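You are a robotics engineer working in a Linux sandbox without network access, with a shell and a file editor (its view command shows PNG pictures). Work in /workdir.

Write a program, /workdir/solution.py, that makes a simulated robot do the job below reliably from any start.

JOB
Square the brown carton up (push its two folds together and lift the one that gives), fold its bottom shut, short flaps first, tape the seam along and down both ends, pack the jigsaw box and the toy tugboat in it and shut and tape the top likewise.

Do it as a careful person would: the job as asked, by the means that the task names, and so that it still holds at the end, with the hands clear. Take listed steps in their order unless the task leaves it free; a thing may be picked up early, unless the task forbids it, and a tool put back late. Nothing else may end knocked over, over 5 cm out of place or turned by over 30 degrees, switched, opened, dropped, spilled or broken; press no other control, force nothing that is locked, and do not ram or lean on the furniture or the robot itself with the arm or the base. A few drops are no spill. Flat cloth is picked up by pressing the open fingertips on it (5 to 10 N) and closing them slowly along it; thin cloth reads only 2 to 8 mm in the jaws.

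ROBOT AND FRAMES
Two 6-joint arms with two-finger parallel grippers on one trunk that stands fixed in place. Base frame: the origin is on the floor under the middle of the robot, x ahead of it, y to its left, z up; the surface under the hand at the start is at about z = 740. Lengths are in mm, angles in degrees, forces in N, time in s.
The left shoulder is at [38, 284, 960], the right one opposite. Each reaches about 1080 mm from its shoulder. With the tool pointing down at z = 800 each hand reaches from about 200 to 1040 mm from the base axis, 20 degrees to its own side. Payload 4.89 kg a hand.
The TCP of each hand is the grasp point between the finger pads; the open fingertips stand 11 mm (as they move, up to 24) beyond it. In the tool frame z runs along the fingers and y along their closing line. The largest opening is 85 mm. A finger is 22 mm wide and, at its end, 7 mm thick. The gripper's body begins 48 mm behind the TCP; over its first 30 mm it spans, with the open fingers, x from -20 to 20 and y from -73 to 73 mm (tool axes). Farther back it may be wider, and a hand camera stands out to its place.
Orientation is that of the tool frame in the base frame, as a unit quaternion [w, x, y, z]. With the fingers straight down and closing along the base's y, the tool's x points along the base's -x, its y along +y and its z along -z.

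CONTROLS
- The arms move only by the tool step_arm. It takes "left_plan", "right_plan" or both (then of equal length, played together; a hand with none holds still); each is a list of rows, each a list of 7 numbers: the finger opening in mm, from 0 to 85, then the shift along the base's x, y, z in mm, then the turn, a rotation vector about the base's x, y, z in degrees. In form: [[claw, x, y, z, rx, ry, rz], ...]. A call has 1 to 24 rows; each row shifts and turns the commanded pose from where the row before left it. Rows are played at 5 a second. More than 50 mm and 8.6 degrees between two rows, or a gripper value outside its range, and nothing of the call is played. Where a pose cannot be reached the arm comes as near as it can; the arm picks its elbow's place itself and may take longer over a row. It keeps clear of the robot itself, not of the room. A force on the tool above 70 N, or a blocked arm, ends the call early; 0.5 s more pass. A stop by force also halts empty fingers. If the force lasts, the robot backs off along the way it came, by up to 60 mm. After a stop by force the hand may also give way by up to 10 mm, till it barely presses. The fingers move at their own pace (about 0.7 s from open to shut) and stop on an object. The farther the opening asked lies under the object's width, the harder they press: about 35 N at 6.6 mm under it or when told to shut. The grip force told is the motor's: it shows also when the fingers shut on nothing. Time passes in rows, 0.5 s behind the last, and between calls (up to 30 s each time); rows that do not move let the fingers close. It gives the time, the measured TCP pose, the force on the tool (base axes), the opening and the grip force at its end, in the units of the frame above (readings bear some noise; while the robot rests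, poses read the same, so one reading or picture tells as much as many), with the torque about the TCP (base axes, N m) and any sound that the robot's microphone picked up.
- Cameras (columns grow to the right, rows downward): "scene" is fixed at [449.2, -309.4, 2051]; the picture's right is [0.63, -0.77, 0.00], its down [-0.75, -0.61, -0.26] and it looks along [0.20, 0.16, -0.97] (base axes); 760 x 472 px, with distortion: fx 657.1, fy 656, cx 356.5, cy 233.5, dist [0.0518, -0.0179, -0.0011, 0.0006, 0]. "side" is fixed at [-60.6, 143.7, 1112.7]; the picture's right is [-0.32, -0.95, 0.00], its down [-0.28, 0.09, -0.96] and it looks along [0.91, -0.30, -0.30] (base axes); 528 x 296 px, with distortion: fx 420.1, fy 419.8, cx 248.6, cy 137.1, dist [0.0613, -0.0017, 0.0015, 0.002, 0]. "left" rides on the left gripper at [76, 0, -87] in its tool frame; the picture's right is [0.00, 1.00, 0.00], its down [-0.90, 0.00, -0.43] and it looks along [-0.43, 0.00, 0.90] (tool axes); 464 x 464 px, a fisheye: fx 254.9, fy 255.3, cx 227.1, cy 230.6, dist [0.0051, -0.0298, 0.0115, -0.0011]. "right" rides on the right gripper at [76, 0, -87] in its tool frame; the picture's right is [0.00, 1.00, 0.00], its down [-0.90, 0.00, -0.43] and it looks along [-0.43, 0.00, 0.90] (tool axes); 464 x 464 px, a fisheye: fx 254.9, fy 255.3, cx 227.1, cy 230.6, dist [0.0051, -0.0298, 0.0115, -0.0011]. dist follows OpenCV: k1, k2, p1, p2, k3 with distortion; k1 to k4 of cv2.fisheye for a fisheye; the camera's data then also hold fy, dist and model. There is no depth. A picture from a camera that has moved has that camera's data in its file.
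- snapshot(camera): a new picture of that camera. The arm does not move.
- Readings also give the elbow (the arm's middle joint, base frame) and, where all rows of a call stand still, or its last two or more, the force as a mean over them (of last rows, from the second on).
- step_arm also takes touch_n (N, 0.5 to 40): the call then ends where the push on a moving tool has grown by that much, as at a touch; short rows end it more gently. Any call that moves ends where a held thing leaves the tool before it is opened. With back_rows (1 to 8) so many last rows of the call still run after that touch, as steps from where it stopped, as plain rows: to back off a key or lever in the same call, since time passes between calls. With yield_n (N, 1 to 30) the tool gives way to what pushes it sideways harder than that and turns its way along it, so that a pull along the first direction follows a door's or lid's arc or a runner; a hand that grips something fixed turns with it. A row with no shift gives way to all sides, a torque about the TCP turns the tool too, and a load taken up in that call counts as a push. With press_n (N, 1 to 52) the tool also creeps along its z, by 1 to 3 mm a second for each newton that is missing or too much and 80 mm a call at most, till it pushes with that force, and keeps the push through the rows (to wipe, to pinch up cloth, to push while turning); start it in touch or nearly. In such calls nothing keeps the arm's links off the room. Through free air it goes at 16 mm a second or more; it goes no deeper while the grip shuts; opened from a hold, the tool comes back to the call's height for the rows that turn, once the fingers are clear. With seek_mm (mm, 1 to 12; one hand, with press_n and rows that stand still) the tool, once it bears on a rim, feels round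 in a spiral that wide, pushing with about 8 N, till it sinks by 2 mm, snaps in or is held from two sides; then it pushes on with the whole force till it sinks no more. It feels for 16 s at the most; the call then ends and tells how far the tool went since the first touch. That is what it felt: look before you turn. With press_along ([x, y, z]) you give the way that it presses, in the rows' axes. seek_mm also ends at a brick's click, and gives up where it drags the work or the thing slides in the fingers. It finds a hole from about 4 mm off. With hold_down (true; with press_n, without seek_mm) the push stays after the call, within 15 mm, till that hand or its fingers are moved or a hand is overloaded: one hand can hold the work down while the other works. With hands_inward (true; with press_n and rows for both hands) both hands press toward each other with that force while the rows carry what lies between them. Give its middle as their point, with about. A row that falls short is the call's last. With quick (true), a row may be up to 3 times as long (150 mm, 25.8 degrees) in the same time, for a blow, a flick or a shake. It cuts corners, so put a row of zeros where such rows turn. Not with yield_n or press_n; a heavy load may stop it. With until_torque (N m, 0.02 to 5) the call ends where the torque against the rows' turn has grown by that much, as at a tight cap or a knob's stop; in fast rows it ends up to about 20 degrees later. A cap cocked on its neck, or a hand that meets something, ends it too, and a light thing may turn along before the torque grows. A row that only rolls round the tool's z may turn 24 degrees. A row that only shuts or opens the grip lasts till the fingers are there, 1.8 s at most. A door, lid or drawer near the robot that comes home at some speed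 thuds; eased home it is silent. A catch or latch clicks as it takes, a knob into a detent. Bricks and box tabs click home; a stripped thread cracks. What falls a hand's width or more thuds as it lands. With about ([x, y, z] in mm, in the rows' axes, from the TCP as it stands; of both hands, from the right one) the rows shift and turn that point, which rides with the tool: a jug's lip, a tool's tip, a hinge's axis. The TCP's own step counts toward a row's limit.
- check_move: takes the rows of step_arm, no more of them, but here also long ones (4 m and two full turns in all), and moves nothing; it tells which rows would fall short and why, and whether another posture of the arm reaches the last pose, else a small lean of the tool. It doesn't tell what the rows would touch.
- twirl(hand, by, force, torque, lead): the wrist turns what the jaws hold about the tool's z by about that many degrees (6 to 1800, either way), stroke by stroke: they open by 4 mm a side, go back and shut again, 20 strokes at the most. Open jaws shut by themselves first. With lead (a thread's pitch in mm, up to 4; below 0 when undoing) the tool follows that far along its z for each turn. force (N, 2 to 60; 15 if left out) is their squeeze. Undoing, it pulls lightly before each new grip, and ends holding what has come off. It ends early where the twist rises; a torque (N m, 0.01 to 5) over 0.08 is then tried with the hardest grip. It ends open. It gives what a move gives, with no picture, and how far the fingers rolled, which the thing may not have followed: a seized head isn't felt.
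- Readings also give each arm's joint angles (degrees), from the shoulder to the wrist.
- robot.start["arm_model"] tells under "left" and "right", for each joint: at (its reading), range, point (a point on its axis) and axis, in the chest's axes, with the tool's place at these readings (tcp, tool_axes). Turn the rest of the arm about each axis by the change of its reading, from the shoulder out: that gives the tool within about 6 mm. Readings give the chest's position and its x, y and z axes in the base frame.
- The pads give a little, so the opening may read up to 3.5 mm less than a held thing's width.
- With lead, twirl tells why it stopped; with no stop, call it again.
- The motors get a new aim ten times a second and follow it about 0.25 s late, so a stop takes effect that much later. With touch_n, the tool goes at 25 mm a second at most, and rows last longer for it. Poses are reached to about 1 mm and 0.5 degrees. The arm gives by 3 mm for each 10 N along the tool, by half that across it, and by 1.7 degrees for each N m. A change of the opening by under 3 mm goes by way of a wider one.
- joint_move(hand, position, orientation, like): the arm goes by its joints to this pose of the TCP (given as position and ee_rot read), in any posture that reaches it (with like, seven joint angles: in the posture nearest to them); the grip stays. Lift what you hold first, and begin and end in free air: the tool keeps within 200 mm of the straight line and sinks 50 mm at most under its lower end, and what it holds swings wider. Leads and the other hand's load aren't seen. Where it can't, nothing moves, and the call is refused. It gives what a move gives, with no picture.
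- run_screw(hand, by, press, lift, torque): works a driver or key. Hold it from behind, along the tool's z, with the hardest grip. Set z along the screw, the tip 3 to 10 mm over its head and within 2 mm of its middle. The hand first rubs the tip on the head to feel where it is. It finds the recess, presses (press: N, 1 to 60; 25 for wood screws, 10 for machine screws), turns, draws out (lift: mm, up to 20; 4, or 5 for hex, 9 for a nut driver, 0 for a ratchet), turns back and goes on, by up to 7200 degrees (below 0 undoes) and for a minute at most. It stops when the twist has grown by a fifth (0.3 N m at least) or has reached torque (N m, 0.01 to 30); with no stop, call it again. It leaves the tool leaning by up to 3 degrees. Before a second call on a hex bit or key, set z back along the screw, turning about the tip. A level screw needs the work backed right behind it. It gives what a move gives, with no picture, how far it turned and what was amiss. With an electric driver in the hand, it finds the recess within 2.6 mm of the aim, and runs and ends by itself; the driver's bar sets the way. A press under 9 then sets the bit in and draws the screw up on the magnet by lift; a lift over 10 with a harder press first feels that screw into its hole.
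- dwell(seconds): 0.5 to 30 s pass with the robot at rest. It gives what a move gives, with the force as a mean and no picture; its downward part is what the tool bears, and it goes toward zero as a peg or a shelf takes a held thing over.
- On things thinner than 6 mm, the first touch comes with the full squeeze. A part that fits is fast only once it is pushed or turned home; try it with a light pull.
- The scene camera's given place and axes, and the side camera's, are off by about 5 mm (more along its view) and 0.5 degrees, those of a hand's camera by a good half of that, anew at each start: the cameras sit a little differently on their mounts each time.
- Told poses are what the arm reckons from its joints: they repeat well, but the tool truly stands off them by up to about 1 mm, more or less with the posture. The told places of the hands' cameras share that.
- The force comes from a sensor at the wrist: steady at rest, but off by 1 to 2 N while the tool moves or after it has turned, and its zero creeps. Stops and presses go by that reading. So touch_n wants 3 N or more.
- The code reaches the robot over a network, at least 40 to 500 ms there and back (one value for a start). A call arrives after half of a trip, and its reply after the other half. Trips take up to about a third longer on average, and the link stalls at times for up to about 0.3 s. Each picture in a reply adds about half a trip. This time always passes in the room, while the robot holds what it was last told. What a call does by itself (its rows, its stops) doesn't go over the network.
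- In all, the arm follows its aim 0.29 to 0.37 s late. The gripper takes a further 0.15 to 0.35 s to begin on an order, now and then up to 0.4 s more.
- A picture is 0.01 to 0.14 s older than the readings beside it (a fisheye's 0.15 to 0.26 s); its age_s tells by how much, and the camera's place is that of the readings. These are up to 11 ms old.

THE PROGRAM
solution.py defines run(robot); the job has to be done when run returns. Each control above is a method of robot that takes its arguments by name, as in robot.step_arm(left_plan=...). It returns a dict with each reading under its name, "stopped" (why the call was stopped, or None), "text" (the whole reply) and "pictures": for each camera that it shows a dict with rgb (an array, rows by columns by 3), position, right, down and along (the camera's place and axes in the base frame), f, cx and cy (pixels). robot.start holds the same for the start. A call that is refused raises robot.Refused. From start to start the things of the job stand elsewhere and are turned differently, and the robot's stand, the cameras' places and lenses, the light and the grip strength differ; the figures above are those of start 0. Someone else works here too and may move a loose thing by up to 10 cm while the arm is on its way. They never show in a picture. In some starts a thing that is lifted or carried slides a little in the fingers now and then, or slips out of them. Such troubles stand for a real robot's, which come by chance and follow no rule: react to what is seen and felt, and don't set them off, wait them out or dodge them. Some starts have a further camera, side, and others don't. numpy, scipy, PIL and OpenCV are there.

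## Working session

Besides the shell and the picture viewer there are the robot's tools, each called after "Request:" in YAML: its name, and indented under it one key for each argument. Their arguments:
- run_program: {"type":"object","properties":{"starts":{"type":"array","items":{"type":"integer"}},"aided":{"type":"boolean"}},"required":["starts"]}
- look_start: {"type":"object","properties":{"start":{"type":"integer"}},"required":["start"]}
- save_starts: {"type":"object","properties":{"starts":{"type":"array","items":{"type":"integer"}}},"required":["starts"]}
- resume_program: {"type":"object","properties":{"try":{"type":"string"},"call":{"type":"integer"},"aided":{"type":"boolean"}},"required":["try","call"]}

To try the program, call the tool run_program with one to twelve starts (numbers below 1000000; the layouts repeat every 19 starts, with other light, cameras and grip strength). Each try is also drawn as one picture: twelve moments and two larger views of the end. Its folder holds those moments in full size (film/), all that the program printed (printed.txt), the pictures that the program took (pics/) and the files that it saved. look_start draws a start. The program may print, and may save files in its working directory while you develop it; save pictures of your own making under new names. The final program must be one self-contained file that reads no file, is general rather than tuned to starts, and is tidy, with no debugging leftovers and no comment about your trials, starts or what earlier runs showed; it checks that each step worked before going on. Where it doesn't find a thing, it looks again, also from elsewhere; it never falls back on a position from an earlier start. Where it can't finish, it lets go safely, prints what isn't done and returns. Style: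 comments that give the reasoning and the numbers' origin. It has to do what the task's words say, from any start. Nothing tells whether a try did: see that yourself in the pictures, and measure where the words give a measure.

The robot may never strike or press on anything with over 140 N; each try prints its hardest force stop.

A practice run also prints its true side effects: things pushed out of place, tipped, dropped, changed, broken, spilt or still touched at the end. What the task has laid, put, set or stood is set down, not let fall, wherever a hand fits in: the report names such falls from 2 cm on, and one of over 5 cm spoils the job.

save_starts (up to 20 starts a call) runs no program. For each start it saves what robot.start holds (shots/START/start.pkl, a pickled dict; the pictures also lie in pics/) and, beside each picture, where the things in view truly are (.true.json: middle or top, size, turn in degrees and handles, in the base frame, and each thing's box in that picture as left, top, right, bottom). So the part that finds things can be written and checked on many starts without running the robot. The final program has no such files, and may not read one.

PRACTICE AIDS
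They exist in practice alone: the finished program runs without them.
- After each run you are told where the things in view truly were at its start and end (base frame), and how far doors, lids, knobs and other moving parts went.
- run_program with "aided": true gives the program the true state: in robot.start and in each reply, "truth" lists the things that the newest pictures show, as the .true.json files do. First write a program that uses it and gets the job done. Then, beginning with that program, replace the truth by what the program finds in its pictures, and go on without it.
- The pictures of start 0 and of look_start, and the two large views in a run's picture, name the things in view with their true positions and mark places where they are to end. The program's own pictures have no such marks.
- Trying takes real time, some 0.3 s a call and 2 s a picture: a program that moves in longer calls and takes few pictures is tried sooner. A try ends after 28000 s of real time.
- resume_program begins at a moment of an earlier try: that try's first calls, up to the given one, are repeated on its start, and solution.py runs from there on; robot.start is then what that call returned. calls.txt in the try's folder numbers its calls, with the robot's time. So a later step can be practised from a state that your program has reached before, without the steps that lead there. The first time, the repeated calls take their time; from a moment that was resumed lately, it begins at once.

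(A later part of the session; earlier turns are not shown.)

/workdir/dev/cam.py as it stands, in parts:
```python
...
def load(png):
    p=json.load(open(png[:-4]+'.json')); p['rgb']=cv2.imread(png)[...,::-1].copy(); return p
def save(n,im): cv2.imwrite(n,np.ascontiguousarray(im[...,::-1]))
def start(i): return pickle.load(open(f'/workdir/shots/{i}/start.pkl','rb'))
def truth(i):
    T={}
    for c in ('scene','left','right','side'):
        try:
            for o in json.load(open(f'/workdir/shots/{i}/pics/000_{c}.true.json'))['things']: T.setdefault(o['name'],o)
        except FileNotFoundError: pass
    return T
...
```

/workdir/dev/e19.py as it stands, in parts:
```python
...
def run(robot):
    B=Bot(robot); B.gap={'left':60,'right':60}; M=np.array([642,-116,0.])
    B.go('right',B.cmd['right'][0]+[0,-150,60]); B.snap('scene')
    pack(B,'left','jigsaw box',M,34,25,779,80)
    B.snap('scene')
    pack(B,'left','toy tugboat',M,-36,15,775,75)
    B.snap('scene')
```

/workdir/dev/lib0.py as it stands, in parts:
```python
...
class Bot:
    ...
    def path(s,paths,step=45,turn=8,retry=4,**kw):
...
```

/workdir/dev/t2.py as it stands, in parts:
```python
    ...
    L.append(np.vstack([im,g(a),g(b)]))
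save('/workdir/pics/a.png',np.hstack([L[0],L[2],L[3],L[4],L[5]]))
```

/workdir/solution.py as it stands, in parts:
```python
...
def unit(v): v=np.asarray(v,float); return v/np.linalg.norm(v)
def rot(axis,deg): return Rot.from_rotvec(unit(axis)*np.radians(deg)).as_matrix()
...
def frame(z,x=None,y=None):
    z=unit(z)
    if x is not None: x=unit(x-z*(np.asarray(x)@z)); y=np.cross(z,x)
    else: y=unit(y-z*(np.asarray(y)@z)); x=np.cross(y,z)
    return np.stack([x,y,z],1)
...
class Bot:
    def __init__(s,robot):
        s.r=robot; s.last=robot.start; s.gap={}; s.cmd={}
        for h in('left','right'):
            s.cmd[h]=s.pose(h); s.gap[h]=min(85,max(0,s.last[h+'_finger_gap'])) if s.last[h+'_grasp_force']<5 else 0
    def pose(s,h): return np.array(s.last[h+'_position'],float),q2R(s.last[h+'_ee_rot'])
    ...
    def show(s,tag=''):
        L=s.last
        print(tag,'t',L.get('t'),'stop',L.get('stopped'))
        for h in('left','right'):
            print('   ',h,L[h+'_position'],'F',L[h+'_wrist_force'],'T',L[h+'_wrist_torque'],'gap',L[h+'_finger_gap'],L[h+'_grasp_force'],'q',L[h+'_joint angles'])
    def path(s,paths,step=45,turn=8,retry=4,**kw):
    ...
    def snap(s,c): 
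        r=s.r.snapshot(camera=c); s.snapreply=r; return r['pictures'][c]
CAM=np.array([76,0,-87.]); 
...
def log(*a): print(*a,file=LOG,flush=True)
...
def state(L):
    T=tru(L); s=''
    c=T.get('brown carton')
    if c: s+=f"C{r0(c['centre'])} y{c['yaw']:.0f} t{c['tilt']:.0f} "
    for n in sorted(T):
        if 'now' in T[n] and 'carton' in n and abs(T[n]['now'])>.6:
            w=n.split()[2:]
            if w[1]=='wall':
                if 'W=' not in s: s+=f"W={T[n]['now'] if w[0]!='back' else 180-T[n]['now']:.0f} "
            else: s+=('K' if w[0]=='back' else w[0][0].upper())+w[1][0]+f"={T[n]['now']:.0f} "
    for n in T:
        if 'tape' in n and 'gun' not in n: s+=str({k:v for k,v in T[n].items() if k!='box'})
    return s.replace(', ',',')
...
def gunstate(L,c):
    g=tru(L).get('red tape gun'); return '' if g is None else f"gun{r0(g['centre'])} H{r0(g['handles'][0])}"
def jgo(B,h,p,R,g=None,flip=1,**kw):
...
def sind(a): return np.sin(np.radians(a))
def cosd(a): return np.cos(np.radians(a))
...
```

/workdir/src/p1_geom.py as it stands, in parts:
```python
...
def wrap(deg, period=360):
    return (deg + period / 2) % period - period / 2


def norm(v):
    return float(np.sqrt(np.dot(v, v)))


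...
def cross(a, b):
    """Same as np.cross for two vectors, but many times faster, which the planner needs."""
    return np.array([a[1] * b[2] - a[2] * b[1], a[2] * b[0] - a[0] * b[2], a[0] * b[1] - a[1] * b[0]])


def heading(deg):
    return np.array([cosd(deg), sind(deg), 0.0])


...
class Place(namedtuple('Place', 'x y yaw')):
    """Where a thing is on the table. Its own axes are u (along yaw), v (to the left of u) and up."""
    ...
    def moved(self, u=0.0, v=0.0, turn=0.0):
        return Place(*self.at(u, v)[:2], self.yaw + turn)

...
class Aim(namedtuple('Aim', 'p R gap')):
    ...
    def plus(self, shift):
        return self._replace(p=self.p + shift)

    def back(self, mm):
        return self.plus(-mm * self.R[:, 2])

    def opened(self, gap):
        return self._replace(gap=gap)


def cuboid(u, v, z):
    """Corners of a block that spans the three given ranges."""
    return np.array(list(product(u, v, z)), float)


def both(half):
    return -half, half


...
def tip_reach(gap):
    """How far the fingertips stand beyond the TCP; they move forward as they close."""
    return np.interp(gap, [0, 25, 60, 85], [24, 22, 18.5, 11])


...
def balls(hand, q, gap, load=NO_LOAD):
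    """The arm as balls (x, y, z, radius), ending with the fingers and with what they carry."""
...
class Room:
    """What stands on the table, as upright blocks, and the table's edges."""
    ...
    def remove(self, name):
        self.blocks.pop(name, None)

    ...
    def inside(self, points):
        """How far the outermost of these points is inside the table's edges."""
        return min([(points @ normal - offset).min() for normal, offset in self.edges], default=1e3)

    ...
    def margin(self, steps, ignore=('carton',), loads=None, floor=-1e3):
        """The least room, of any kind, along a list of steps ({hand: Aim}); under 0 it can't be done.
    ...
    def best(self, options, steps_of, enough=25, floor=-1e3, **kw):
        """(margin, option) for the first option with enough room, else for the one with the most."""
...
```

```bash
cd /workdir/src; cat > p2_vision.py <<'E'


# ---------------------------------------------------------------- seeing

def ramp(value, low, high):
    return np.clip((value - low) / (high - low), 0, 1)


class View:
    """One picture, with its camera and with masks of the colours that matter.

    Colours are told by the logarithms of red over green and of green over blue, less those of the
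    grey table. That takes out shadows, exposure and each camera's colour cast. In these terms the
    card is (0.12, 0.26) and the wooden floor (0.28, 0.12); tape, toys and gun are far stronger.
    """

    def __init__(self, picture, arms=()):
        self.eye = np.array(picture['position'], float)
        self.axes = np.array([picture[k] for k in ('right', 'down', 'along')], float)
        self.focal = np.array([picture['f'], picture.get('fy', picture['f'])])
        self.centre = np.array([picture['cx'], picture['cy']])
        self.fisheye = picture.get('model') == 'fisheye'
        self.dist = np.array(picture.get('dist', [0.0] * 5), float)
        rgb = cv2.GaussianBlur(np.asarray(picture['rgb'], np.float32), (0, 0), 0.7) + 3
        self.light = np.log(rgb.mean(2))
        chroma = np.log(rgb[..., :2] / rgb[..., 1:])
        self.red, self.yellow = np.moveaxis(chroma - self._grey(chroma[rgb.min(2) > 60]), 2, 0)
        # Nothing is known where it is black (fingers, the fisheye's rim) or behind an arm.
        hidden = (rgb.max(2) < 34).astype(np.uint8)
        for ball in (ball for arm in arms for ball in arm):
            away = norm(ball[:3] - self.eye)
            if away > 1.5 * ball[3] and (ball[:3] - self.eye) @ self.axes[2] > 0.3 * away:
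                middle = tuple(int(c) for c in np.clip(self.project(ball[:3]), -5000, 5000))
                cv2.circle(hidden, middle, int(self.focal[0] * np.arcsin(ball[3] / away)), 1, -1)
        self.known = cv2.dilate(hidden, np.ones((3, 3), np.uint8)) == 0
        self.masks = {}

    @staticmethod
    def _grey(chroma):
        """The commonest of the nearly neutral colours."""
        pale = chroma[::5][((chroma[::5] > -0.1) & (chroma[::5] < 0.27)).all(1)]
        if len(pale) < 100:
            return np.float32([0.09, 0.09])
        grey = np.median(pale, 0)
        for _ in range(6):
            near = np.linalg.norm(pale - grey, axis=1) < 0.07
            if near.any():
                grey = pale[near].mean(0)
        return grey

    def mask(self, colour):
        """1 where the picture has this colour, 0 where not, NaN where it can't tell."""
        if colour not in self.masks:
            r, y = self.red, self.yellow
            if colour == 'card':        # with tape on it or not; the sum is 0 for both table and floor
                m = ramp(y - 0.45 * r, 0.04, 0.16) * ramp(r, -0.12, -0.04)
            elif colour == 'tape':
                m = ramp(y, 0.45, 0.65) * ramp(r, 0.2, 0.3)
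            elif colour == 'red':
                m = ramp(r - 0.5 * y, 0.45, 0.75)
            elif colour == 'green':
                m = self._filled(ramp(-r, 0.12, 0.4) * ramp(y, 0.0, 0.15))
            elif colour == 'blue':
                m = self._filled(ramp(-y, 0.12, 0.35) * ramp(-r, 0.05, 0.2))
            elif colour == 'floor':
                m = ramp(r - 0.46 * y, 0.07, 0.17) * ramp(-r, -0.7, -0.5) * ramp(-y, -0.35, -0.25)
            else:                       # white: paper is about 1.4 times as bright as the table
                m = 2.5 * self.light * np.ones_like(r) - 3 * np.abs(y) - 3 * np.abs(r)
            self.masks[colour] = np.where(self.known, m, np.nan).astype(np.float32)
        return self.masks[colour]

    def _filled(self, m):
        """Print, glare and the boat's cabin are holes in a toy's colour: fill each patch's hull."""
        solid = cv2.morphologyEx(((m > 0.5) & self.known).astype(np.uint8), cv2.MORPH_CLOSE, np.ones((5, 5), np.uint8))
        for contour in cv2.findContours(solid, cv2.RETR_EXTERNAL, cv2.CHAIN_APPROX_SIMPLE)[0]:
            cv2.fillConvexPoly(solid, cv2.convexHull(contour), 1)
        return np.maximum(m, cv2.erode(solid, np.ones((3, 3), np.uint8)))

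    def project(self, points):
        d = (points - self.eye) @ self.axes.T
        flat, depth, k = d[..., :2], d[..., 2:], self.dist
        if self.fisheye:
            r = np.linalg.norm(flat, axis=-1, keepdims=True) + 1e-9
            t = np.minimum(np.arctan2(r, depth), 1.45)
            s = t * t
            flat = flat / r * t * (1 + s * (k[0] + s * (k[1] + s * (k[2] + s * k[3]))))
        else:
            flat = np.clip(flat / np.maximum(depth, 1e-3), -1.2, 1.2)
            s = (flat * flat).sum(-1, keepdims=True)
            skew = np.array([k[3], k[2]])
            flat = flat * (1 + s * (k[0] + s * (k[1] + s * k[4])) + 2 * (flat @ skew)[..., None]) + s * skew
        return flat * self.focal + self.centre

    def sample(self, colour, points):
        """The colour's mask at the places where these points (a 2-D array of them) show."""
        pixels = self.project(points).astype(np.float32)
        return cv2.remap(self.mask(colour), pixels, None, cv2.INTER_LINEAR, borderValue=np.nan)


# The table top within the arms' reach, as a grid with cells of GRID mm.
GRID = 5.0
GRID_POINTS = np.stack(np.meshgrid(np.arange(150, 1400, GRID), np.arange(-900, 800, GRID), [TABLE],
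                                   indexing='ij'), -1)[:, :, 0]

# A thing's looks: convex parts (corners as u, v, height) of one colour, and its period in yaw.
Shape = namedtuple('Shape', 'parts colour period')
Sighting = namedtuple('Sighting', 'place match seen')


def outline(shape, place, eye):
    """Points along the shape's outline as seen from eye, and the way out at each, in its own frame."""
    eye = (eye - place.at()) @ rot(UP, place.yaw)
    points, normals = [], []
    spacing = max(np.ptp(part, axis=0).max() for part in shape.parts) / 26
    for part in shape.parts:
        sight = part.mean(0) - eye
        d = (part - eye) @ frame(sight, np.array([0.83, 0.55, 0.09]))
        flat = (d[:, :2] / np.maximum(d[:, 2:], 1) * norm(sight)).astype(np.float32)
        ring = cv2.convexHull(flat, returnPoints=False)[:, 0]
        for i, j in zip(ring, np.roll(ring, -1)):
            count = int(round(norm(flat[j] - flat[i]) / spacing))
            normal = unit(cross(part[j] - part[i], part[i] - eye))
            normal *= -np.sign(normal @ sight)
            for t in (np.arange(count) + 0.5) / max(count, 1):
                points.append(part[i] + t * (part[j] - part[i]))
                normals.append(normal)
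    return np.array(points), np.array(normals)


def contrast(views, shape, place, trials, widths):
    """For each trial (x, y, yaw) near place: how much more of the colour lies just inside the
    outline than just outside, and what share of the outline can be seen at all."""
    score, seen = np.zeros(len(trials)), np.zeros(len(trials))
    c, s = cosd(trials[:, 2:]), sind(trials[:, 2:])
    for view in views:
        points, normals = outline(shape, place, view.eye)
        for width in widths:
            local = np.vstack([points - width * normals, points + width * normals])
            world = np.stack([trials[:, :1] + c * local[:, 0] - s * local[:, 1],
                              trials[:, 1:2] + s * local[:, 0] + c * local[:, 1],
                              TABLE + local[:, 2] + 0 * c], -1)
            inner, outer = np.split(view.sample(shape.colour, world), 2, axis=1)
            step = np.clip(inner - outer, -1, 1)
            score += np.nan_to_num(step).mean(1)
            seen += np.isfinite(step).mean(1)
    return score / (len(views) * len(widths)), seen / (len(views) * len(widths))


def refine(views, shape, place, width=12.0):
    """Fit the outline ever more finely, starting about width mm off."""
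    arm = max(np.linalg.norm(part[:, :2], axis=1).max() for part in shape.parts) * 0.7
    moves = np.array(list(product((0, -1, 1, -2, 2), repeat=3)), float) * [1, 1, np.degrees(1 / arm)]
    pixel = min(norm(view.eye - place.at()) / view.focal[0] for view in views)
    for size in width * 0.6 ** np.arange(7):
        trials = np.array(place) + moves * size / 2
        reach = max(size, 2.5 * pixel, 3.0)
        place = Place(*trials[contrast(views, shape, place, trials, (reach / 3, reach * 2 / 3, reach))[0].argmax()])
    score, seen = contrast(views, shape, place, np.array([place]), (max(2 * pixel, 3.0),))
    return Sighting(place, score[0] / max(seen[0], 0.4), seen[0])


def search(views, shape, seeds, yaws, spread):
    """The best sighting within spread mm of any seed (x, y), at any of these yaws."""
    step = min(14.0, np.ptp(shape.parts[0], axis=0).max() / 10)
    shifts = np.array(list(product(np.arange(-spread, spread + 1, step), repeat=2)))
    found = []
    for seed, yaw in product(seeds, yaws):
        trials = np.column_stack([seed + shifts, np.full(len(shifts), yaw)])
        score = contrast(views, shape, Place(*seed, yaw), trials, (step,))[0]
        found.append((score.max(), Place(*trials[score.argmax()])))
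    fits = [refine(views, shape, place, step) for _, place in sorted(found, reverse=True)[:5]]
    return max(fits, key=lambda fit: fit.match * min(fit.seen, 0.8), default=None)


def patches(view, shape, limit=4):
    """Middles (x, y) of those patches of the shape's colour whose size is nearest to the shape's."""
    part = shape.parts[0]
    grid = GRID_POINTS + UP * part[:, 2].max() * 0.8
    solid = (np.nan_to_num(view.sample(shape.colour, grid)) > 0.5).astype(np.uint8)
    _, _, stats, middles = cv2.connectedComponentsWithStats(solid)
    size = np.log(stats[1:, cv2.CC_STAT_AREA] * GRID ** 2 / cv2.contourArea(cv2.convexHull(np.float32(part[:, :2]))))
    return [GRID_POINTS[0, 0, :2] + GRID * middles[1 + i][::-1]
            for i in np.argsort(np.abs(size))[:limit] if -1.6 < size[i] < 1.6]


def table_edges(view, known_spot):
    """Straight borders of the floor, as seen in the table's plane, that have known_spot on the other side."""
    floor = view.sample('floor', GRID_POINTS)
    solid = cv2.medianBlur((np.nan_to_num(floor) > 0.5).astype(np.uint8), 5)
    plain = cv2.erode(np.isfinite(floor).astype(np.uint8), np.ones((5, 5), np.uint8))
    border = GRID_POINTS[(cv2.dilate(solid, np.ones((3, 3), np.uint8)) > solid) & (plain > 0)]
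    edges = []
    for _ in range(3):
        lines = []
        for angle in range(0, 180):
            counts = np.bincount(((border @ heading(angle) + 2000) / (2 * GRID)).astype(int), minlength=1)
            lines.append((counts.max(), angle, (counts.argmax() + 0.5) * 2 * GRID - 2000))
        count, angle, offset = max(lines)
        if count * GRID < 200:
            break
        on_line = np.abs(border @ heading(angle) - offset) < 3 * GRID
        sign = np.sign(known_spot @ heading(angle) - offset)
        beyond = view.sample('floor', (border[on_line] - 4 * GRID * sign * heading(angle))[None])
        if np.nan_to_num(beyond).mean() > 0.6:
            edges.append((sign * heading(angle), sign * offset))
        border = border[~on_line]
    return edges


# ---------------------------------------------------------------- the things

# The carton, measured between the middles of its 3.5 mm board. It lies flat as two layers; the
# lower one has the front wall at its left. u runs from the left fold to the right one.
HALF_LONG, HALF_WIDE, BOARD = 112.0, 77.0, 3.5
HALF_WALL, FLAP = 56.5, 75.0
HALF_TUBE = HALF_WALL + FLAP
LONG_HINGES, SHORT_HINGES = 220.0, 150.0    # between the walls' hinge lines, inside the board
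LONG_FLAP_HALF = 106.0
FLAT_CARTON = Shape([cuboid(both(186), both(HALF_TUBE), (0, 10))], 'card', 180)
SLOT_U = -35.0      # the slots between the upper layer's flaps


def lying_tube(angle):
    """The opened carton on its front wall (whose middle is its place), the walls at this angle."""
    low = cuboid(both(HALF_LONG + 1), both(HALF_TUBE), (0,))
    high = low + [SHORT_HINGES * cosd(angle), 0, SHORT_HINGES * sind(angle) + 2 * BOARD]
    return Shape([np.vstack([low, high])], 'card', 360)


def standing_box(hinge, flaps=None):
    """The squared carton with its upper flaps' hinges at z = hinge.

    flaps is None when they are shut, else the angle by which the long ones lean outward.
    """
    top = hinge - TABLE
    corners = [cuboid(both(HALF_LONG + 1.5), both(HALF_WIDE + 1.5), (0, top + 1))]
    if flaps is not None:
        corners += [cuboid(both(LONG_FLAP_HALF), both(HALF_WIDE + 1.5 + FLAP * sind(flaps)), (top + FLAP * cosd(flaps),)),
                    cuboid(both(HALF_LONG + 1.5), both(HALF_WIDE - 5), (top + FLAP - 4,))]
    return Shape([np.vstack(corners)], 'card', 180)


JIGSAW = Shape([cuboid(both(65), both(27.5), (0, 40))], 'green', 180)
# The hull from the stern to the bow, at deck height and where it stands on the table.
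HULL = np.array([(u, side * v) for u, v in ((-53, 15), (-25, 20), (8, 22.5), (32, 15), (53, 1)) for side in (-1, 1)])
TUGBOAT = Shape([np.vstack([np.column_stack([HULL, np.full(len(HULL), 22.0)]),
                            np.column_stack([HULL * [0.85, 0.8], np.zeros(len(HULL))])])], 'blue', 360)

# The gun lies on its side, u toward its nose. Red are the hub of its roll and its handle.
GUN_MIDDLE = 29.0                               # height of its middle plane
GUN_HUB = np.array([36.5, 7.0, 0.0])            # from here on: about that plane
GUN_ROLLER = np.array([141.5, -50.5, 0.0])
GUN = Shape([np.array([GUN_HUB + 34 * heading(a) + UP * 2 * GUN_MIDDLE for a in range(0, 360, 20)]),
             cuboid((-153, -28), (-28, -6), (GUN_MIDDLE - 14, GUN_MIDDLE + 14))], 'red', 360)
GUN_BLOCKS = (cuboid((-20, 95), (-50, 63), (0, 58)), cuboid((95, 155), (-64, -10), (0, 58)),
              cuboid((-154, -20), (-30, -4), (0, 46)))

# The leaflet is a board that leans back from its foot (its place) over a plate.
LEAFLET = Shape([np.array([(u, v, z) for u in both(210) for v, z in ((0, 0), (96, 265))], float)], 'white', 360)
LEAFLET_BLOCKS = [cuboid(both(210), (32 * k, 195), (0, 89 * (k + 1))) for k in range(3)]
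E
cat > /workdir/dev/build.py <<'E'
#!/usr/bin/env python3
"build.py [devfile] : src/p*.py -> dev/sol.py (importable) and ../solution.py"
import glob,sys
s=''.join(open(f).read() for f in sorted(glob.glob('/workdir/src/p[0-9]*.py')))
open('/workdir/dev/sol.py','w').write(s)
if len(sys.argv)>1:
    if sys.argv[1]!='final':
        for f in sys.argv[1:]: s+='\n'+open('/workdir/dev/'+f).read()
    compile(s,'solution.py','exec'); open('/workdir/solution.py','w').write(s)
E
cd /workdir/dev; chmod +x build.py; ./build.py; cat > tv.py <<'E'
from sol import *
import cam,time
def arms(S): return [balls(h,np.delete(np.array(S[h+'_joint angles']),2),S[h+'_finger_gap']) for h in HANDS]
def draw(im,view,shape,place,col=(255,0,255)):
    P,_=outline(shape,place,view.eye)
    for x,y in view.project(place.points(P)): cv2.circle(im,(int(x*8),int(y*8)),4,col,-1,shift=3)
def tplace(T,n):
    o=T.get(n)
    if not o: return None
    P=Place(*o['centre'][:2],o['yaw'])
    return P.moved(75) if n=='brown carton' else P.moved(0,-96.5) if n=='leaflet' else P
if __name__=='__main__':
  L=[]
  for i in range(19):
    t0=time.time(); S=cam.start(i); T=cam.truth(i); V=View(S['pictures']['scene'],arms(S)); im=S['pictures']['scene']['rgb'].copy(); im[~V.known]//=2; s=f'{i}'
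    for n,sh in(('brown carton',FLAT_CARTON),('jigsaw box',JIGSAW),('toy tugboat',TUGBOAT),('red tape gun',GUN),('leaflet',LEAFLET)):
        if n=='leaflet': f=search([V],sh,[C.at(0,0)[:2]+330*heading(a)[:2] for a in(C.yaw+60,C.yaw+120)],C.yaw+np.arange(-48,49,6),140)
        else:
            seeds=patches(V,sh); f=search([V],sh,seeds,np.arange(0,sh.period,12),45 if n!='brown carton' else 70)
        if f is None: s+=f' |{n[:3]} none'; continue
        if n=='brown carton': C=f.place._replace(yaw=wrap(f.place.yaw+50,180)-50)
        t=tplace(T,n); draw(im,V,sh,f.place); s+=f' |{n[:3]} {f.match:.2f},{f.seen:.1f} '
        s+=('%.0f,%.0f,%.0f'%(f.place.x-t.x,f.place.y-t.y,wrap(f.place.yaw-t.yaw,sh.period))) if t else '(%.0f,%.0f,%.0f)'%(f.place.x,f.place.y,wrap(f.place.yaw))
    E=table_edges(V,C.at())
    for n,o in E:
        P=np.array([n*o+cross(UP,n)*k+UP*740 for k in range(-1500,1500,15)])
        for x,y in V.project(P): cv2.circle(im,(int(x),int(y)),1,(0,255,0),-1)
    print(s,[(int(np.degrees(np.arctan2(n[1],n[0]))),int(o)) for n,o in E],'%.1fs'%(time.time()-t0)); L.append(cv2.resize(im,(456,283),interpolation=cv2.INTER_AREA))
  cam.save('/workdir/pics/a.png',cam.grid([L[k] for k in(0,5,8,12,13,16)],3))
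E
timeout 300 python3 tv.py
```

```text
0 |bro 0.71,0.9 -6,-0,-0 |jig 0.98,1.0 -6,1,-1 |toy 0.97,1.0 -6,-3,1 |red 0.88,1.0 -11,3,2 |lea 0.48,1.0 (957,-12,-48) [(-49, 165), (42, 235)] 2.0s
1 |bro 0.64,1.0 -3,3,0 |jig 0.97,1.0 -4,6,-1 |toy 0.96,1.0 -3,2,0 |red 0.90,1.0 -11,13,2 |lea 0.53,0.8 (960,-2,-48) [(-49, 165), (14, 375), (48, 105)] 2.0s
2 |bro 0.92,1.0 -1,8,0 |jig 0.98,0.8 1,11,-0 |toy 0.95,1.0 -4,9,-0 |red 0.97,0.6 -4,7,3 |lea 0.70,0.8 (917,0,-48) [(41, 215), (-49, 125), (13, 475)] 1.9s
3 |bro 0.76,1.0 -0,-3,-0 |jig 0.98,1.0 2,-4,0 |toy 0.96,1.0 -0,-3,-1 |red 0.89,1.0 (1107,-353,29) |lea 0.63,0.8 -1,-1,-0 [(42, 235), (-47, 185)] 2.1s
4 |bro 0.80,1.0 -6,-0,0 |jig 0.93,1.0 -4,1,-0 |toy 0.98,1.0 -7,-0,-1 |red 0.96,1.0 (1057,-311,54) |lea 0.58,0.9 (1009,89,-48) [(42, 335), (34, 295)] 1.9s
5 |bro 0.87,0.8 -11,-8,1 |jig 1.00,1.0 -11,-6,-1 |toy 0.97,1.0 -13,-7,0 |red 0.52,0.8 (905,-270,58) |lea 0.50,0.9 -16,-2,-0 [(41, 265), (-48, -5)] 1.8s
6 |bro 0.91,0.8 22,5,1 |jig 0.97,1.0 21,8,0 |toy 0.95,1.0 18,3,-0 |red 0.82,0.7 (1011,-229,35) |lea 0.66,0.8 22,12,0 [(-48, 45)] 2.0s
7 |bro 0.84,1.0 2,-6,-0 |jig 0.96,1.0 -0,-5,0 |toy 0.98,1.0 5,-9,0 |red 0.80,1.0 (980,-355,61) |lea 0.53,0.7 3,-6,-0 [(42, 235), (-49, 105)] 1.8s
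8 |bro 0.94,0.8 0,3,0 |jig 0.99,1.0 5,7,-0 |toy 0.82,1.0 3,11,-1 |red 0.59,0.8 (848,-586,10) |lea 0.73,0.7 (1104,-262,-94) [(-94, -295)] 1.8s
9 |bro 0.91,0.8 -8,6,0 |jig 0.96,1.0 -8,12,-0 |toy 0.98,1.0 -8,7,-0 |red 0.94,1.0 (978,-236,42) |lea 0.92,0.6 (859,92,-49) [(42, 225), (-49, 15), (12, 295)] 1.7s
10 |bro 0.83,1.0 -5,2,1 |jig 0.99,1.0 -6,4,-0 |toy 0.89,1.0 -7,-5,0 |red 0.90,1.0 (1170,-298,44) |lea 0.44,0.8 (1070,101,-55) [(-48, 165), (42, 305)] 1.5s
11 |bro 0.80,0.9 -12,4,-0 |jig 0.98,1.0 -11,6,-0 |toy 0.97,1.0 -10,4,0 |red 0.86,1.0 (1003,-456,54) |lea 0.63,0.8 (954,-56,-48) [(42, 195), (-49, 195)] 1.8s
12 |bro 0.87,0.8 1,-0,1 |jig 0.99,1.0 -2,2,1 |toy 0.64,0.3 -2,-1,-0 |red 0.85,1.0 (972,-416,67) |lea 0.63,0.8 (919,-8,-48) [(-47, 145)] 1.5s
13 |bro 0.68,1.0 -3,4,-0 |jig 0.97,1.0 -4,0,1 |toy 0.98,1.0 1,-5,1 |red 0.44,0.8 (929,-402,-154) |lea 0.51,0.9 (942,86,-49) [(42, 235), (-48, 105)] 1.5s
14 |bro 0.71,0.8 2,-6,1 |jig 0.99,1.0 2,-5,-0 |toy 0.92,1.0 4,-9,-0 |red 0.70,1.0 (1010,-217,35) |lea 0.50,0.8 (876,130,-51) [(-48, 5)] 1.5s
15 |bro 0.73,0.9 -7,4,0 |jig 0.89,1.0 -9,5,-0 |toy 0.96,1.0 -10,4,0 |red 0.48,0.7 (925,-264,-33) |lea 0.53,0.8 -11,8,-0 [(42, 265), (-50, 45)] 1.7s
16 |bro 0.94,1.0 13,-3,-0 |jig 0.99,1.0 10,-0,-0 |toy 0.94,1.0 10,-5,-0 |red 0.95,1.0 (1117,76,112) |lea 0.62,0.8 12,2,-0 [(86, -105), (136, -815)] 1.8s
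17 |bro 0.90,0.9 16,13,1 |jig 0.99,1.0 14,15,1 |toy 0.98,1.0 13,12,0 |red 0.53,1.0 (949,-290,71) |lea 0.69,0.8 (890,104,-51) [(-48, 35), (44, 215)] 1.7s
18 |bro 0.86,0.8 14,7,0 |jig 0.98,1.0 12,11,-0 |toy 0.96,1.0 11,7,0 |red 0.93,1.0 (1101,-286,41) |lea 0.72,0.8 (978,54,-48) [(44, 255), (26, 295), (-45, 155)] 1.7s
```

View /workdir/pics/a.png

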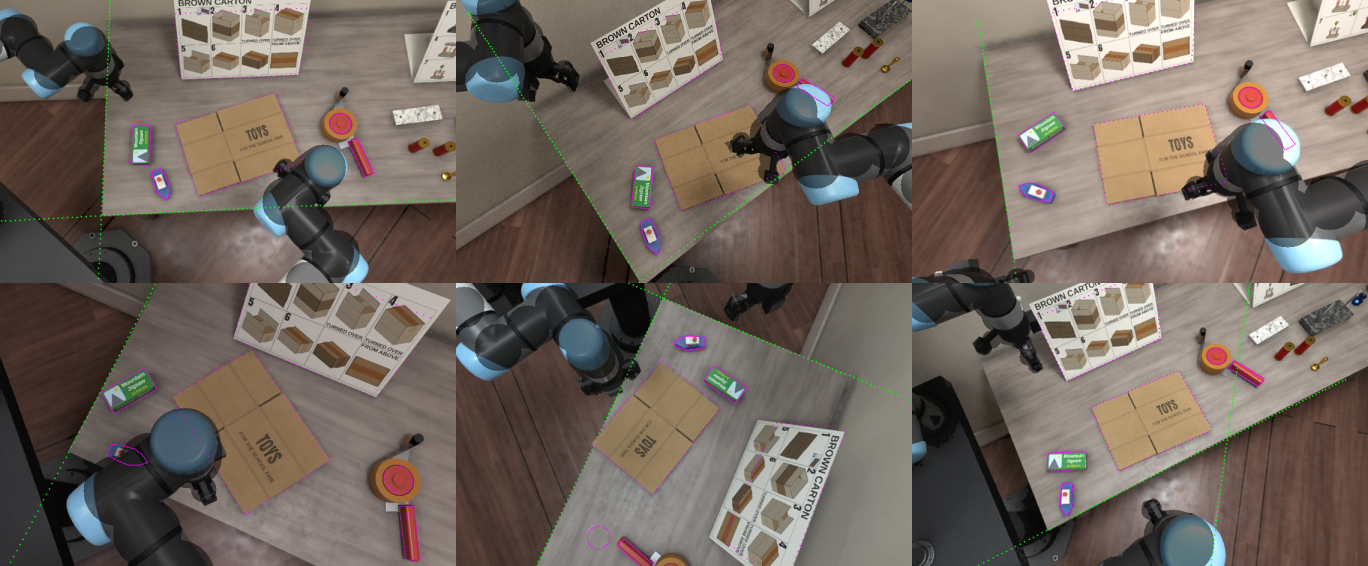

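```bash
cd /workdir/src; cat > p3_poses.py <<'E'


# ---------------------------------------------------------------- the hands' poses for each step
# A step is {hand: Aim}. These functions only describe poses, so that the planner can test the very
# poses that are run later.

GIVE = 0.35         # mm by which a fingertip yields sideways for each newton
SQUEEZE_GAP = 60    # two fingertips this far apart keep a fold or a wall from turning
FOLD_GAP = 25
# Heights of the long flaps' hinges: the carton stands first on its open top flaps, then on its bottom.
BOTTOM_UP, UPRIGHT = TABLE + 187, TABLE + 113
SHORT_HINGE_DROP = 4.0      # the short flaps hinge lower, so that the long ones shut over them
HOVER = 110.0               # lifts the fingertips clear of standing flaps


def leaning(out, lean):
    """Fingers down, with the back of the hand and its camera leaning toward out."""
    return frame(-UP * cosd(lean) - out * sind(lean), out)


def touching(point, R, gap, edge=-1):
    """The pose that puts an edge of the fingertips (-1: the one away from the camera) at point."""
    return Aim(point - R @ [edge * FINGER_HALF_WIDTH, 0, tip_reach(gap)], R, gap)


def mirrored(left_side, make):
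    """Both hands doing the same from opposite sides, so that the light carton isn't pushed away."""
    return {'left': make(left_side), 'right': make(-left_side)}


def shifted(step, shift):
    return {hand: aim.plus(shift) for hand, aim in step.items()}


# Squaring. Seen from its open end the carton is a four-bar loop: front is the place of its front
# wall, opening the angle between that wall and the left one, tilt the right wall's slope.

def fold_span(opening):
    return np.sqrt(LONG_HINGES ** 2 + SHORT_HINGES ** 2 + 2 * LONG_HINGES * SHORT_HINGES * cosd(opening))


def level_tilt(opening):
    """The tilt that keeps the two folds about level, with the carton on one edge like a diamond."""
    level = np.degrees(np.arctan2(LONG_HINGES * sind(opening), SHORT_HINGES + LONG_HINGES * cosd(opening)))
    return level - max(0, opening - 90) / 5


def on_folds(front, opening, tilt, force=None, leans=(9, 18)):
    """Fingertips against the two folds, pressing with force.

    By default that is what the creases need to give (0.65 N m), but 36 N at most while they lie in line.
    """
    if force is None:
        lever = LONG_HINGES * SHORT_HINGES * sind(opening) / fold_span(opening) - BOARD
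        force = min(36, 650 / max(lever, 1))
    hinge, u = front.at(LONG_HINGES / 2, 0, TABLE + BOARD), front.u
    left = hinge + LONG_HINGES * (sind(opening - tilt) * UP - cosd(opening - tilt) * u)
    right = hinge + SHORT_HINGES * (sind(tilt) * UP + cosd(tilt) * u)
    press = unit(right - left) * force * GIVE
    # The more leaning right hand is also pushed up by the load, by a quarter as much.
    return {'left': touching(left + press, leaning(-u, leans[0]), SQUEEZE_GAP),
            'right': touching(right - press - UP * force * GIVE / 4, leaning(u, leans[1]), SQUEEZE_GAP)}


def beside_folds(front, away, height):
    flat = on_folds(front, 2, 0, 0, (9, 12))
    return {'left': flat['left'].plus(UP * (height - 8) - front.u * away),
            'right': flat['right'].plus(UP * height + front.u * away)}


OVERBEND = 126      # the creases spring back by half; they stop dead at 135
LANDED = 75         # about where they come to rest, lying


def landing(front):
    """From the diamond, roll the carton onto its front wall while the creases still push back."""
    steps = [on_folds(front, a, level_tilt(a), 2) for a in (110, 100, 92)]
    return steps + [on_folds(front, a, tilt, 2, (lean, 18))
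                    for a, tilt, lean in ((87, 60, 12), (82, 65, 14), (78, 70, 16), (LANDED, LANDED - 1, 17))]


def pinching(middle, axes, angle, pitch, gap):
    """Both hands 22 mm deep on the short bottom flaps; axes are the front wall's u, v and normal."""
    u, v, normal = axes.T
    wall = cosd(angle) * u + sind(angle) * normal
    R = frame(v * cosd(pitch) - wall * sind(pitch), wall)
    return mirrored(-u, lambda out: Aim(middle + out * LONG_HINGES / 2 - v * (HALF_TUBE - 22), R, gap))


def tube_middle(front, angle):
    return front.at(z=TABLE + 2) + SHORT_HINGES / 2 * (cosd(angle) * front.u + sind(angle) * UP)


def standing_up(front, angle, spot, pitch, count=12):
    """Lift the lying carton, make it square, and swing it bottom up to just over spot."""
    axes, turn = rot(UP, front.yaw), wrap(spot.yaw - front.yaw)
    # It swings at a height where its corners (153 mm out) clear the table.
    first, last = tube_middle(front, 90) + UP * 95, spot.at(z=TABLE + 172)
    steps = [pinching(tube_middle(front, angle) + UP * 20, axes, angle, pitch, 0)]
    for k in np.linspace(0, 1, count + 1):
        swung = rot(UP, turn * k) @ rot(front.u, -90 * k) @ axes
        steps.append(pinching(first + k * (last - first), swung, 90, pitch, 0))
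    return steps + [shifted(steps[-1], UP * (HALF_TUBE + 6 - 172))]


def on_flaps(box, hinge, long, left_side, angle, outward=False):
    """Fingertips on two opposite flaps, where these stand at angle (0 is upright, 90 shut)."""
    half, radius, lean = (HALF_WIDE, 48, 25) if long else (HALF_LONG, 55, 8)
    middle = box.at(z=hinge if long else hinge - SHORT_HINGE_DROP)
    face = -BOARD / 2 if outward else BOARD / 2

    def make(out):
        point = (middle + out * half + radius * (cosd(angle) * UP - sind(angle) * out)
                 + face * (cosd(angle) * out + sind(angle) * UP))
        return touching(point, leaning(out, lean), FOLD_GAP, 1 if outward else -1)
    return mirrored(left_side * (box.v if long else box.u), make)


def across_seam(box, hinge):
    """The open left hand with a fingertip on each long flap, near the end where the tape finishes."""
    return touching(box.at(-85, 0, hinge + 2), leaning(-box.u, 20), 85, 1)


def beside_seam(box, hinge, swing):
    """The left hand on the flap that the gun has taped down already, out of the gun's way."""
    return touching(box.at(40, 58, hinge + 2), leaning(heading(box.yaw + 90 + swing), 30), FOLD_GAP, 1)


# The gun is held by its handle, just behind the roll, with the hand leaning 45 degrees toward the
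# handle's end: that reaches farthest, and the hand's camera sees the roller.
GUN_GRIP = Aim(np.array([-50.0, -17.0, 2.0]), frame(np.array([1.0, 0, -1]), np.array([1.0, 0, 0])), 55)
GUN_BALLS = np.array([(*GUN_HUB, 58), (100, -35, 0, 26), (*GUN_ROLLER, 16), (-100, -17, 0, 18), (-138, -17, 0, 18)])
GUN_LOAD = np.column_stack([(GUN_BALLS[:, :3] - GUN_GRIP.p) @ GUN_GRIP.R, GUN_BALLS[:, 3]])
ROLLER_RADIUS = 12.0


def on_gun(gun):
    return Aim(gun.points(GUN_GRIP.p + UP * GUN_MIDDLE), rot(UP, gun.yaw) @ GUN_GRIP.R, GUN_GRIP.gap)


def gun_axes(box, pitch):
    """The gun's axes when it is drawn along -u, its handle leaning that way by pitch."""
    nose = box.u * sind(pitch) - UP * cosd(pitch)
    return np.array([nose, cross(-box.v, nose), -box.v]).T


def holding_gun(box, roller, pitch):
    axes = gun_axes(box, pitch)
    return Aim(roller + axes @ (GUN_GRIP.p - GUN_ROLLER), axes @ GUN_GRIP.R, 0)


def rolling(box, hinge, u, height, pitch):
    """The roller's middle at u along the seam and at height over the shut flaps."""
    return holding_gun(box, box.at(u, 0, hinge + 2 + height), pitch)


END = HALF_LONG + BOARD / 2 + ROLLER_RADIUS     # u of the roller's middle on an end wall
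TAIL = 55.0                                     # how far down each end the tape goes
HAND_OVER = 50.0                                # u of the roller when the left hand changes place

Clamp = namedtuple('Clamp', 'long left_side first last')


def clamping(box, middle, clamp, pitch, extra):
    """Fingertips on two opposite walls, extra mm off them, pitched about the line between them."""
    axis, half = (box.v, HALF_WIDE) if clamp.long else (box.u, HALF_LONG)
    axis = axis * clamp.left_side
    down = rot(axis, pitch) @ -UP
    # Leaning out by 32 degrees keeps the hands' bodies off the walls and the flaps.
    return mirrored(axis, lambda out: touching(middle + out * (half + BOARD / 2 + extra),
                                               frame(down * cosd(32) - out * sind(32), out), SQUEEZE_GAP))


def tipping_heights(clamp):
    """Height of the walls' middle bottom up, on its side and upright, and while it turns."""
    side = HALF_LONG if clamp.long else HALF_WIDE
    return (TABLE + HALF_TUBE, TABLE + side + BOARD / 2, TABLE + HALF_WALL + 1,
            TABLE + np.hypot(side, HALF_TUBE) + 14)


TOY_GRIPS = {'jigsaw box': (JIGSAW, 39.0, 55.0), 'toy tugboat': (TUGBOAT, 35.0, 43.0)}   # TCP height, width
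# The toys lie across the carton, side by side. The hand spans 150 mm from its back to its camera,
# as much as the carton is wide; held this far off their middle, it is centred when they are.
TOY_OFFSET, TOY_SPACING, BOX_FLOOR = 17.0, 35.0, 8.0


def on_toy(name, place, flip, tilt=0.0):
    _, height, _ = TOY_GRIPS[name]
    along = place.u * flip
    R = rot(cross(UP, along), tilt) @ frame(-UP, along)
    return Aim(place.at(z=TABLE + height) - along * TOY_OFFSET, R, 85)


def in_box(name, box, side, flip):
    return on_toy(name, box.moved(side * TOY_SPACING, 0, 90), flip).plus(UP * BOX_FLOOR).opened(0)


def looking(target, eye, roll):
    """The pose that has the hand's camera at eye, looking at target, its picture's top toward roll.

    The camera is tipped 25.5 degrees toward the fingers, which fill the picture's bottom third, so
    the target is put 12 degrees above the middle.
    """
    sight = frame(target - eye, roll)
    R = rot(sight[:, 1], 25.5 - 12) @ sight
    return Aim(eye - R @ HAND_CAMERA, R, 85)


# ---------------------------------------------------------------- choosing where and how to work

class Planner:
    """Picks, for each step, the way of doing it that leaves the arms most room."""

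    def __init__(self, room):
        self.room = room

    def squaring(self, front):
        steps = [beside_folds(front, 14, HOVER), beside_folds(front, 14, 0)]
        return self.room.margin(steps + [on_folds(front, a, level_tilt(a)) for a in (15, 70, OVERBEND)])

    def flaps(self, box, hinge, long, **kw):
        def steps(side):
            outside = on_flaps(box, hinge, long, side, -35 if long else -12)
            return [shifted(outside, UP * HOVER), outside, on_flaps(box, hinge, long, side, 90 if long else 125)]
        return self.room.best((1, -1), steps, **kw)

    def taping(self, box, hinge, **kw):
        def steps(swing):
            first, second = across_seam(box, hinge), beside_seam(box, hinge, swing)
            return [{'left': second, 'right': rolling(box, hinge, -END - 45, -TAIL, 48)},
                    {'right': rolling(box, hinge, -END, 0, 42)},
                    {'right': rolling(box, hinge, HAND_OVER, ROLLER_RADIUS, 30)},
                    {'left': second.plus(UP * 40)}, {'left': first.plus(UP * HOVER)}, {'left': first},
                    {'right': rolling(box, hinge, END + 25, -TAIL, -5)},
                    {'right': rolling(box, hinge, END + 25, 60, -5)}]
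        return self.room.best((0, 30, 55), steps, loads={'right': GUN_LOAD}, **kw)

    def turning_over(self, box, **kw):
        def steps(clamp):
            start, side, end, high = tipping_heights(clamp)
            return [clamping(box, box.at(z=z), clamp, pitch, extra) for z, pitch, extra in (
                (side, clamp.first, 35), (end, clamp.last, 35), (start + 130, clamp.first, 35),
                (high, 0, 0), (end + 150, clamp.last, 45))]
        pitches = ((-45, 45), (45, -45), (-60, 30), (60, -30), (-30, 60), (30, -60))
        return self.room.best([Clamp(long, side, *pitch) for pitch in pitches
                               for long in (True, False) for side in (1, -1)], steps, **kw)

    def standing(self, front, angle, spot, **kw):
        def steps(pitch):
            grip = pinching(tube_middle(front, angle), rot(UP, front.yaw), angle, pitch, 70)
            swing = standing_up(front, angle, spot, pitch, 3)
            away = {hand: aim.back(55) for hand, aim in swing[-1].items()}
            return [{hand: aim.back(80) for hand, aim in grip.items()}, grip] + swing[1:] + [away]
        return self.room.best((45, 33, 22, 55), steps, **kw)

    def footing(self, place, half_u, half_v):
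        """How far a footprint is from other things and (less 10 mm) from the table's edges."""
        ring = place.points([(half_u * i, half_v * j, 15) for i, j in product(np.linspace(-1, 1, 7), repeat=2)])
        return min(self.room.gap(ring, ignore=('carton',)) - 10, self.room.inside(ring) - 10)

    def spot_margin(self, box, floor):
        """The least room over all the work on a carton that stands at box."""
        tests = (lambda **kw: self.taping(box, UPRIGHT, ignore=('carton', *TOY_GRIPS), **kw),
                 lambda **kw: self.taping(box, BOTTOM_UP, **kw),
                 lambda **kw: self.flaps(box, BOTTOM_UP, False, **kw),
                 lambda **kw: self.flaps(box, BOTTOM_UP, True, **kw),
                 lambda **kw: self.flaps(box, UPRIGHT, True, **kw),
                 lambda **kw: self.turning_over(box, **kw))
        least = self.footing(box, HALF_LONG + 2, HALF_WIDE + 2)
        for test in tests:
            if least <= floor:
                break
            least = min(least, test(enough=min(least, 30), floor=floor)[0])
        return least
E
cd /workdir/dev; ./build.py; cat > lay.py <<'E'
from tv import *
import pickle,os
def layouts():
    if os.path.exists('lay.pkl'): return pickle.load(open('lay.pkl','rb'))
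    out=[]
    for i in range(19):
        S=cam.start(i); T=cam.truth(i); V=View(S['pictures']['scene'],arms(S)); d={n:tplace(T,n) for n in('brown carton','jigsaw box','toy tugboat','red tape gun')}
        C=d['brown carton']; f=search([V],FLAT_CARTON,[C.at()[:2]],[C.yaw],20).place; e=C.at()-f.at()
        L=search([V],LEAFLET,[C.at(0,0)[:2]+330*heading(a)[:2] for a in(C.yaw+60,C.yaw+120)],C.yaw+np.arange(-48,49,6),140).place
        d['leaflet']=Place(L.x+e[0],L.y+e[1],{8:-93,16:-3}.get(i,-48))
        if d['red tape gun'] is None:
            g=search([V],GUN,patches(V,GUN),np.arange(0,360,12),45).place; d['red tape gun']=Place(g.x+e[0],g.y+e[1],g.yaw)
        if i==13: d['red tape gun']=Place(1040,-330,35)
        if i==15: d['red tape gun']=Place(960,-320,55)
        out.append({k:tuple(v) for k,v in d.items()})
    pickle.dump(out,open('lay.pkl','wb')); return out
def room_of(i):
    d={k:Place(*v) for k,v in layouts()[i].items()}; r=Room()
    r.put('jigsaw box',d['jigsaw box'],*JIGSAW.parts); r.put('toy tugboat',d['toy tugboat'],cuboid(both(54),both(23),(0,46))); r.put('gun',d['red tape gun'],*GUN_BLOCKS); r.put('leaflet',d['leaflet'],*LEAFLET_BLOCKS)
    n=d['leaflet'].v; r.edges=[(n,d['leaflet'].at()@n-468),(d['leaflet'].u,d['leaflet'].at()@d['leaflet'].u-480)]
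    return r,d
if __name__=='__main__':
    import sys
    for i in map(int,sys.argv[1:]):
        r,d=room_of(i); P=Planner(r); C=d['brown carton']; t0=time.time(); sq=P.squaring(C.moved(-75)); g=on_gun(d['red tape gun'])
        gm=r.margin([{'right':g.back(80)},{'right':g},{'right':g.plus(UP*200)}],ignore=('gun',)); r.remove('gun'); res=[]
        r.put('gun',d['red tape gun'],*GUN_BLOCKS)
        for dx,dy,yaw in product(range(-200,201,40),range(-200,201,40),range(-100,41,15)):
            b=Place(C.x+dx,C.y+dy,yaw); m=P.spot_margin(b,0)
            if m>0: res.append((round(m),round(b.x),round(b.y),yaw))
        res.sort(reverse=True); print(i,'sq %.0f gun %.0f'%(sq,gm),len(res),res[:4],'yaws',sorted({x[3] for x in res}),'%.0fs'%(time.time()-t0),flush=True)
E
timeout 200 python3 -c "import lay; lay.layouts()"; (timeout 300 python3 lay.py 0 1 2 3 4 5 6 7 8 9 > o1.txt & timeout 300 python3 lay.py 10 11 12 13 14 15 16 17 18 > o2.txt; wait); cat o1.txt o2.txt
```

```text
0 sq -1000 gun 45 0 [] yaws [] 1s
1 sq 27 gun 55 0 [] yaws [] 1s
2 sq 16 gun 55 0 [] yaws [] 1s
3 sq 29 gun 45 0 [] yaws [] 1s
4 sq 39 gun 21 0 [] yaws [] 1s
5 sq -1 gun 55 0 [] yaws [] 1s
6 sq 38 gun 55 0 [] yaws [] 1s
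7 sq 30 gun 55 0 [] yaws [] 1s
8 sq -1000 gun 55 0 [] yaws [] 1s
9 sq 26 gun 55 0 [] yaws [] 1s
10 sq 35 gun -1000 0 [] yaws [] 1s
11 sq 61 gun 54 0 [] yaws [] 1s
12 sq 37 gun 55 0 [] yaws [] 1s
13 sq -2 gun 55 0 [] yaws [] 1s
14 sq 35 gun 55 0 [] yaws [] 1s
15 sq 20 gun 55 0 [] yaws [] 1s
16 sq -1000 gun -1000 0 [] yaws [] 1s
17 sq -5 gun 55 0 [] yaws [] 1s
18 sq 49 gun 41 0 [] yaws [] 1s
```

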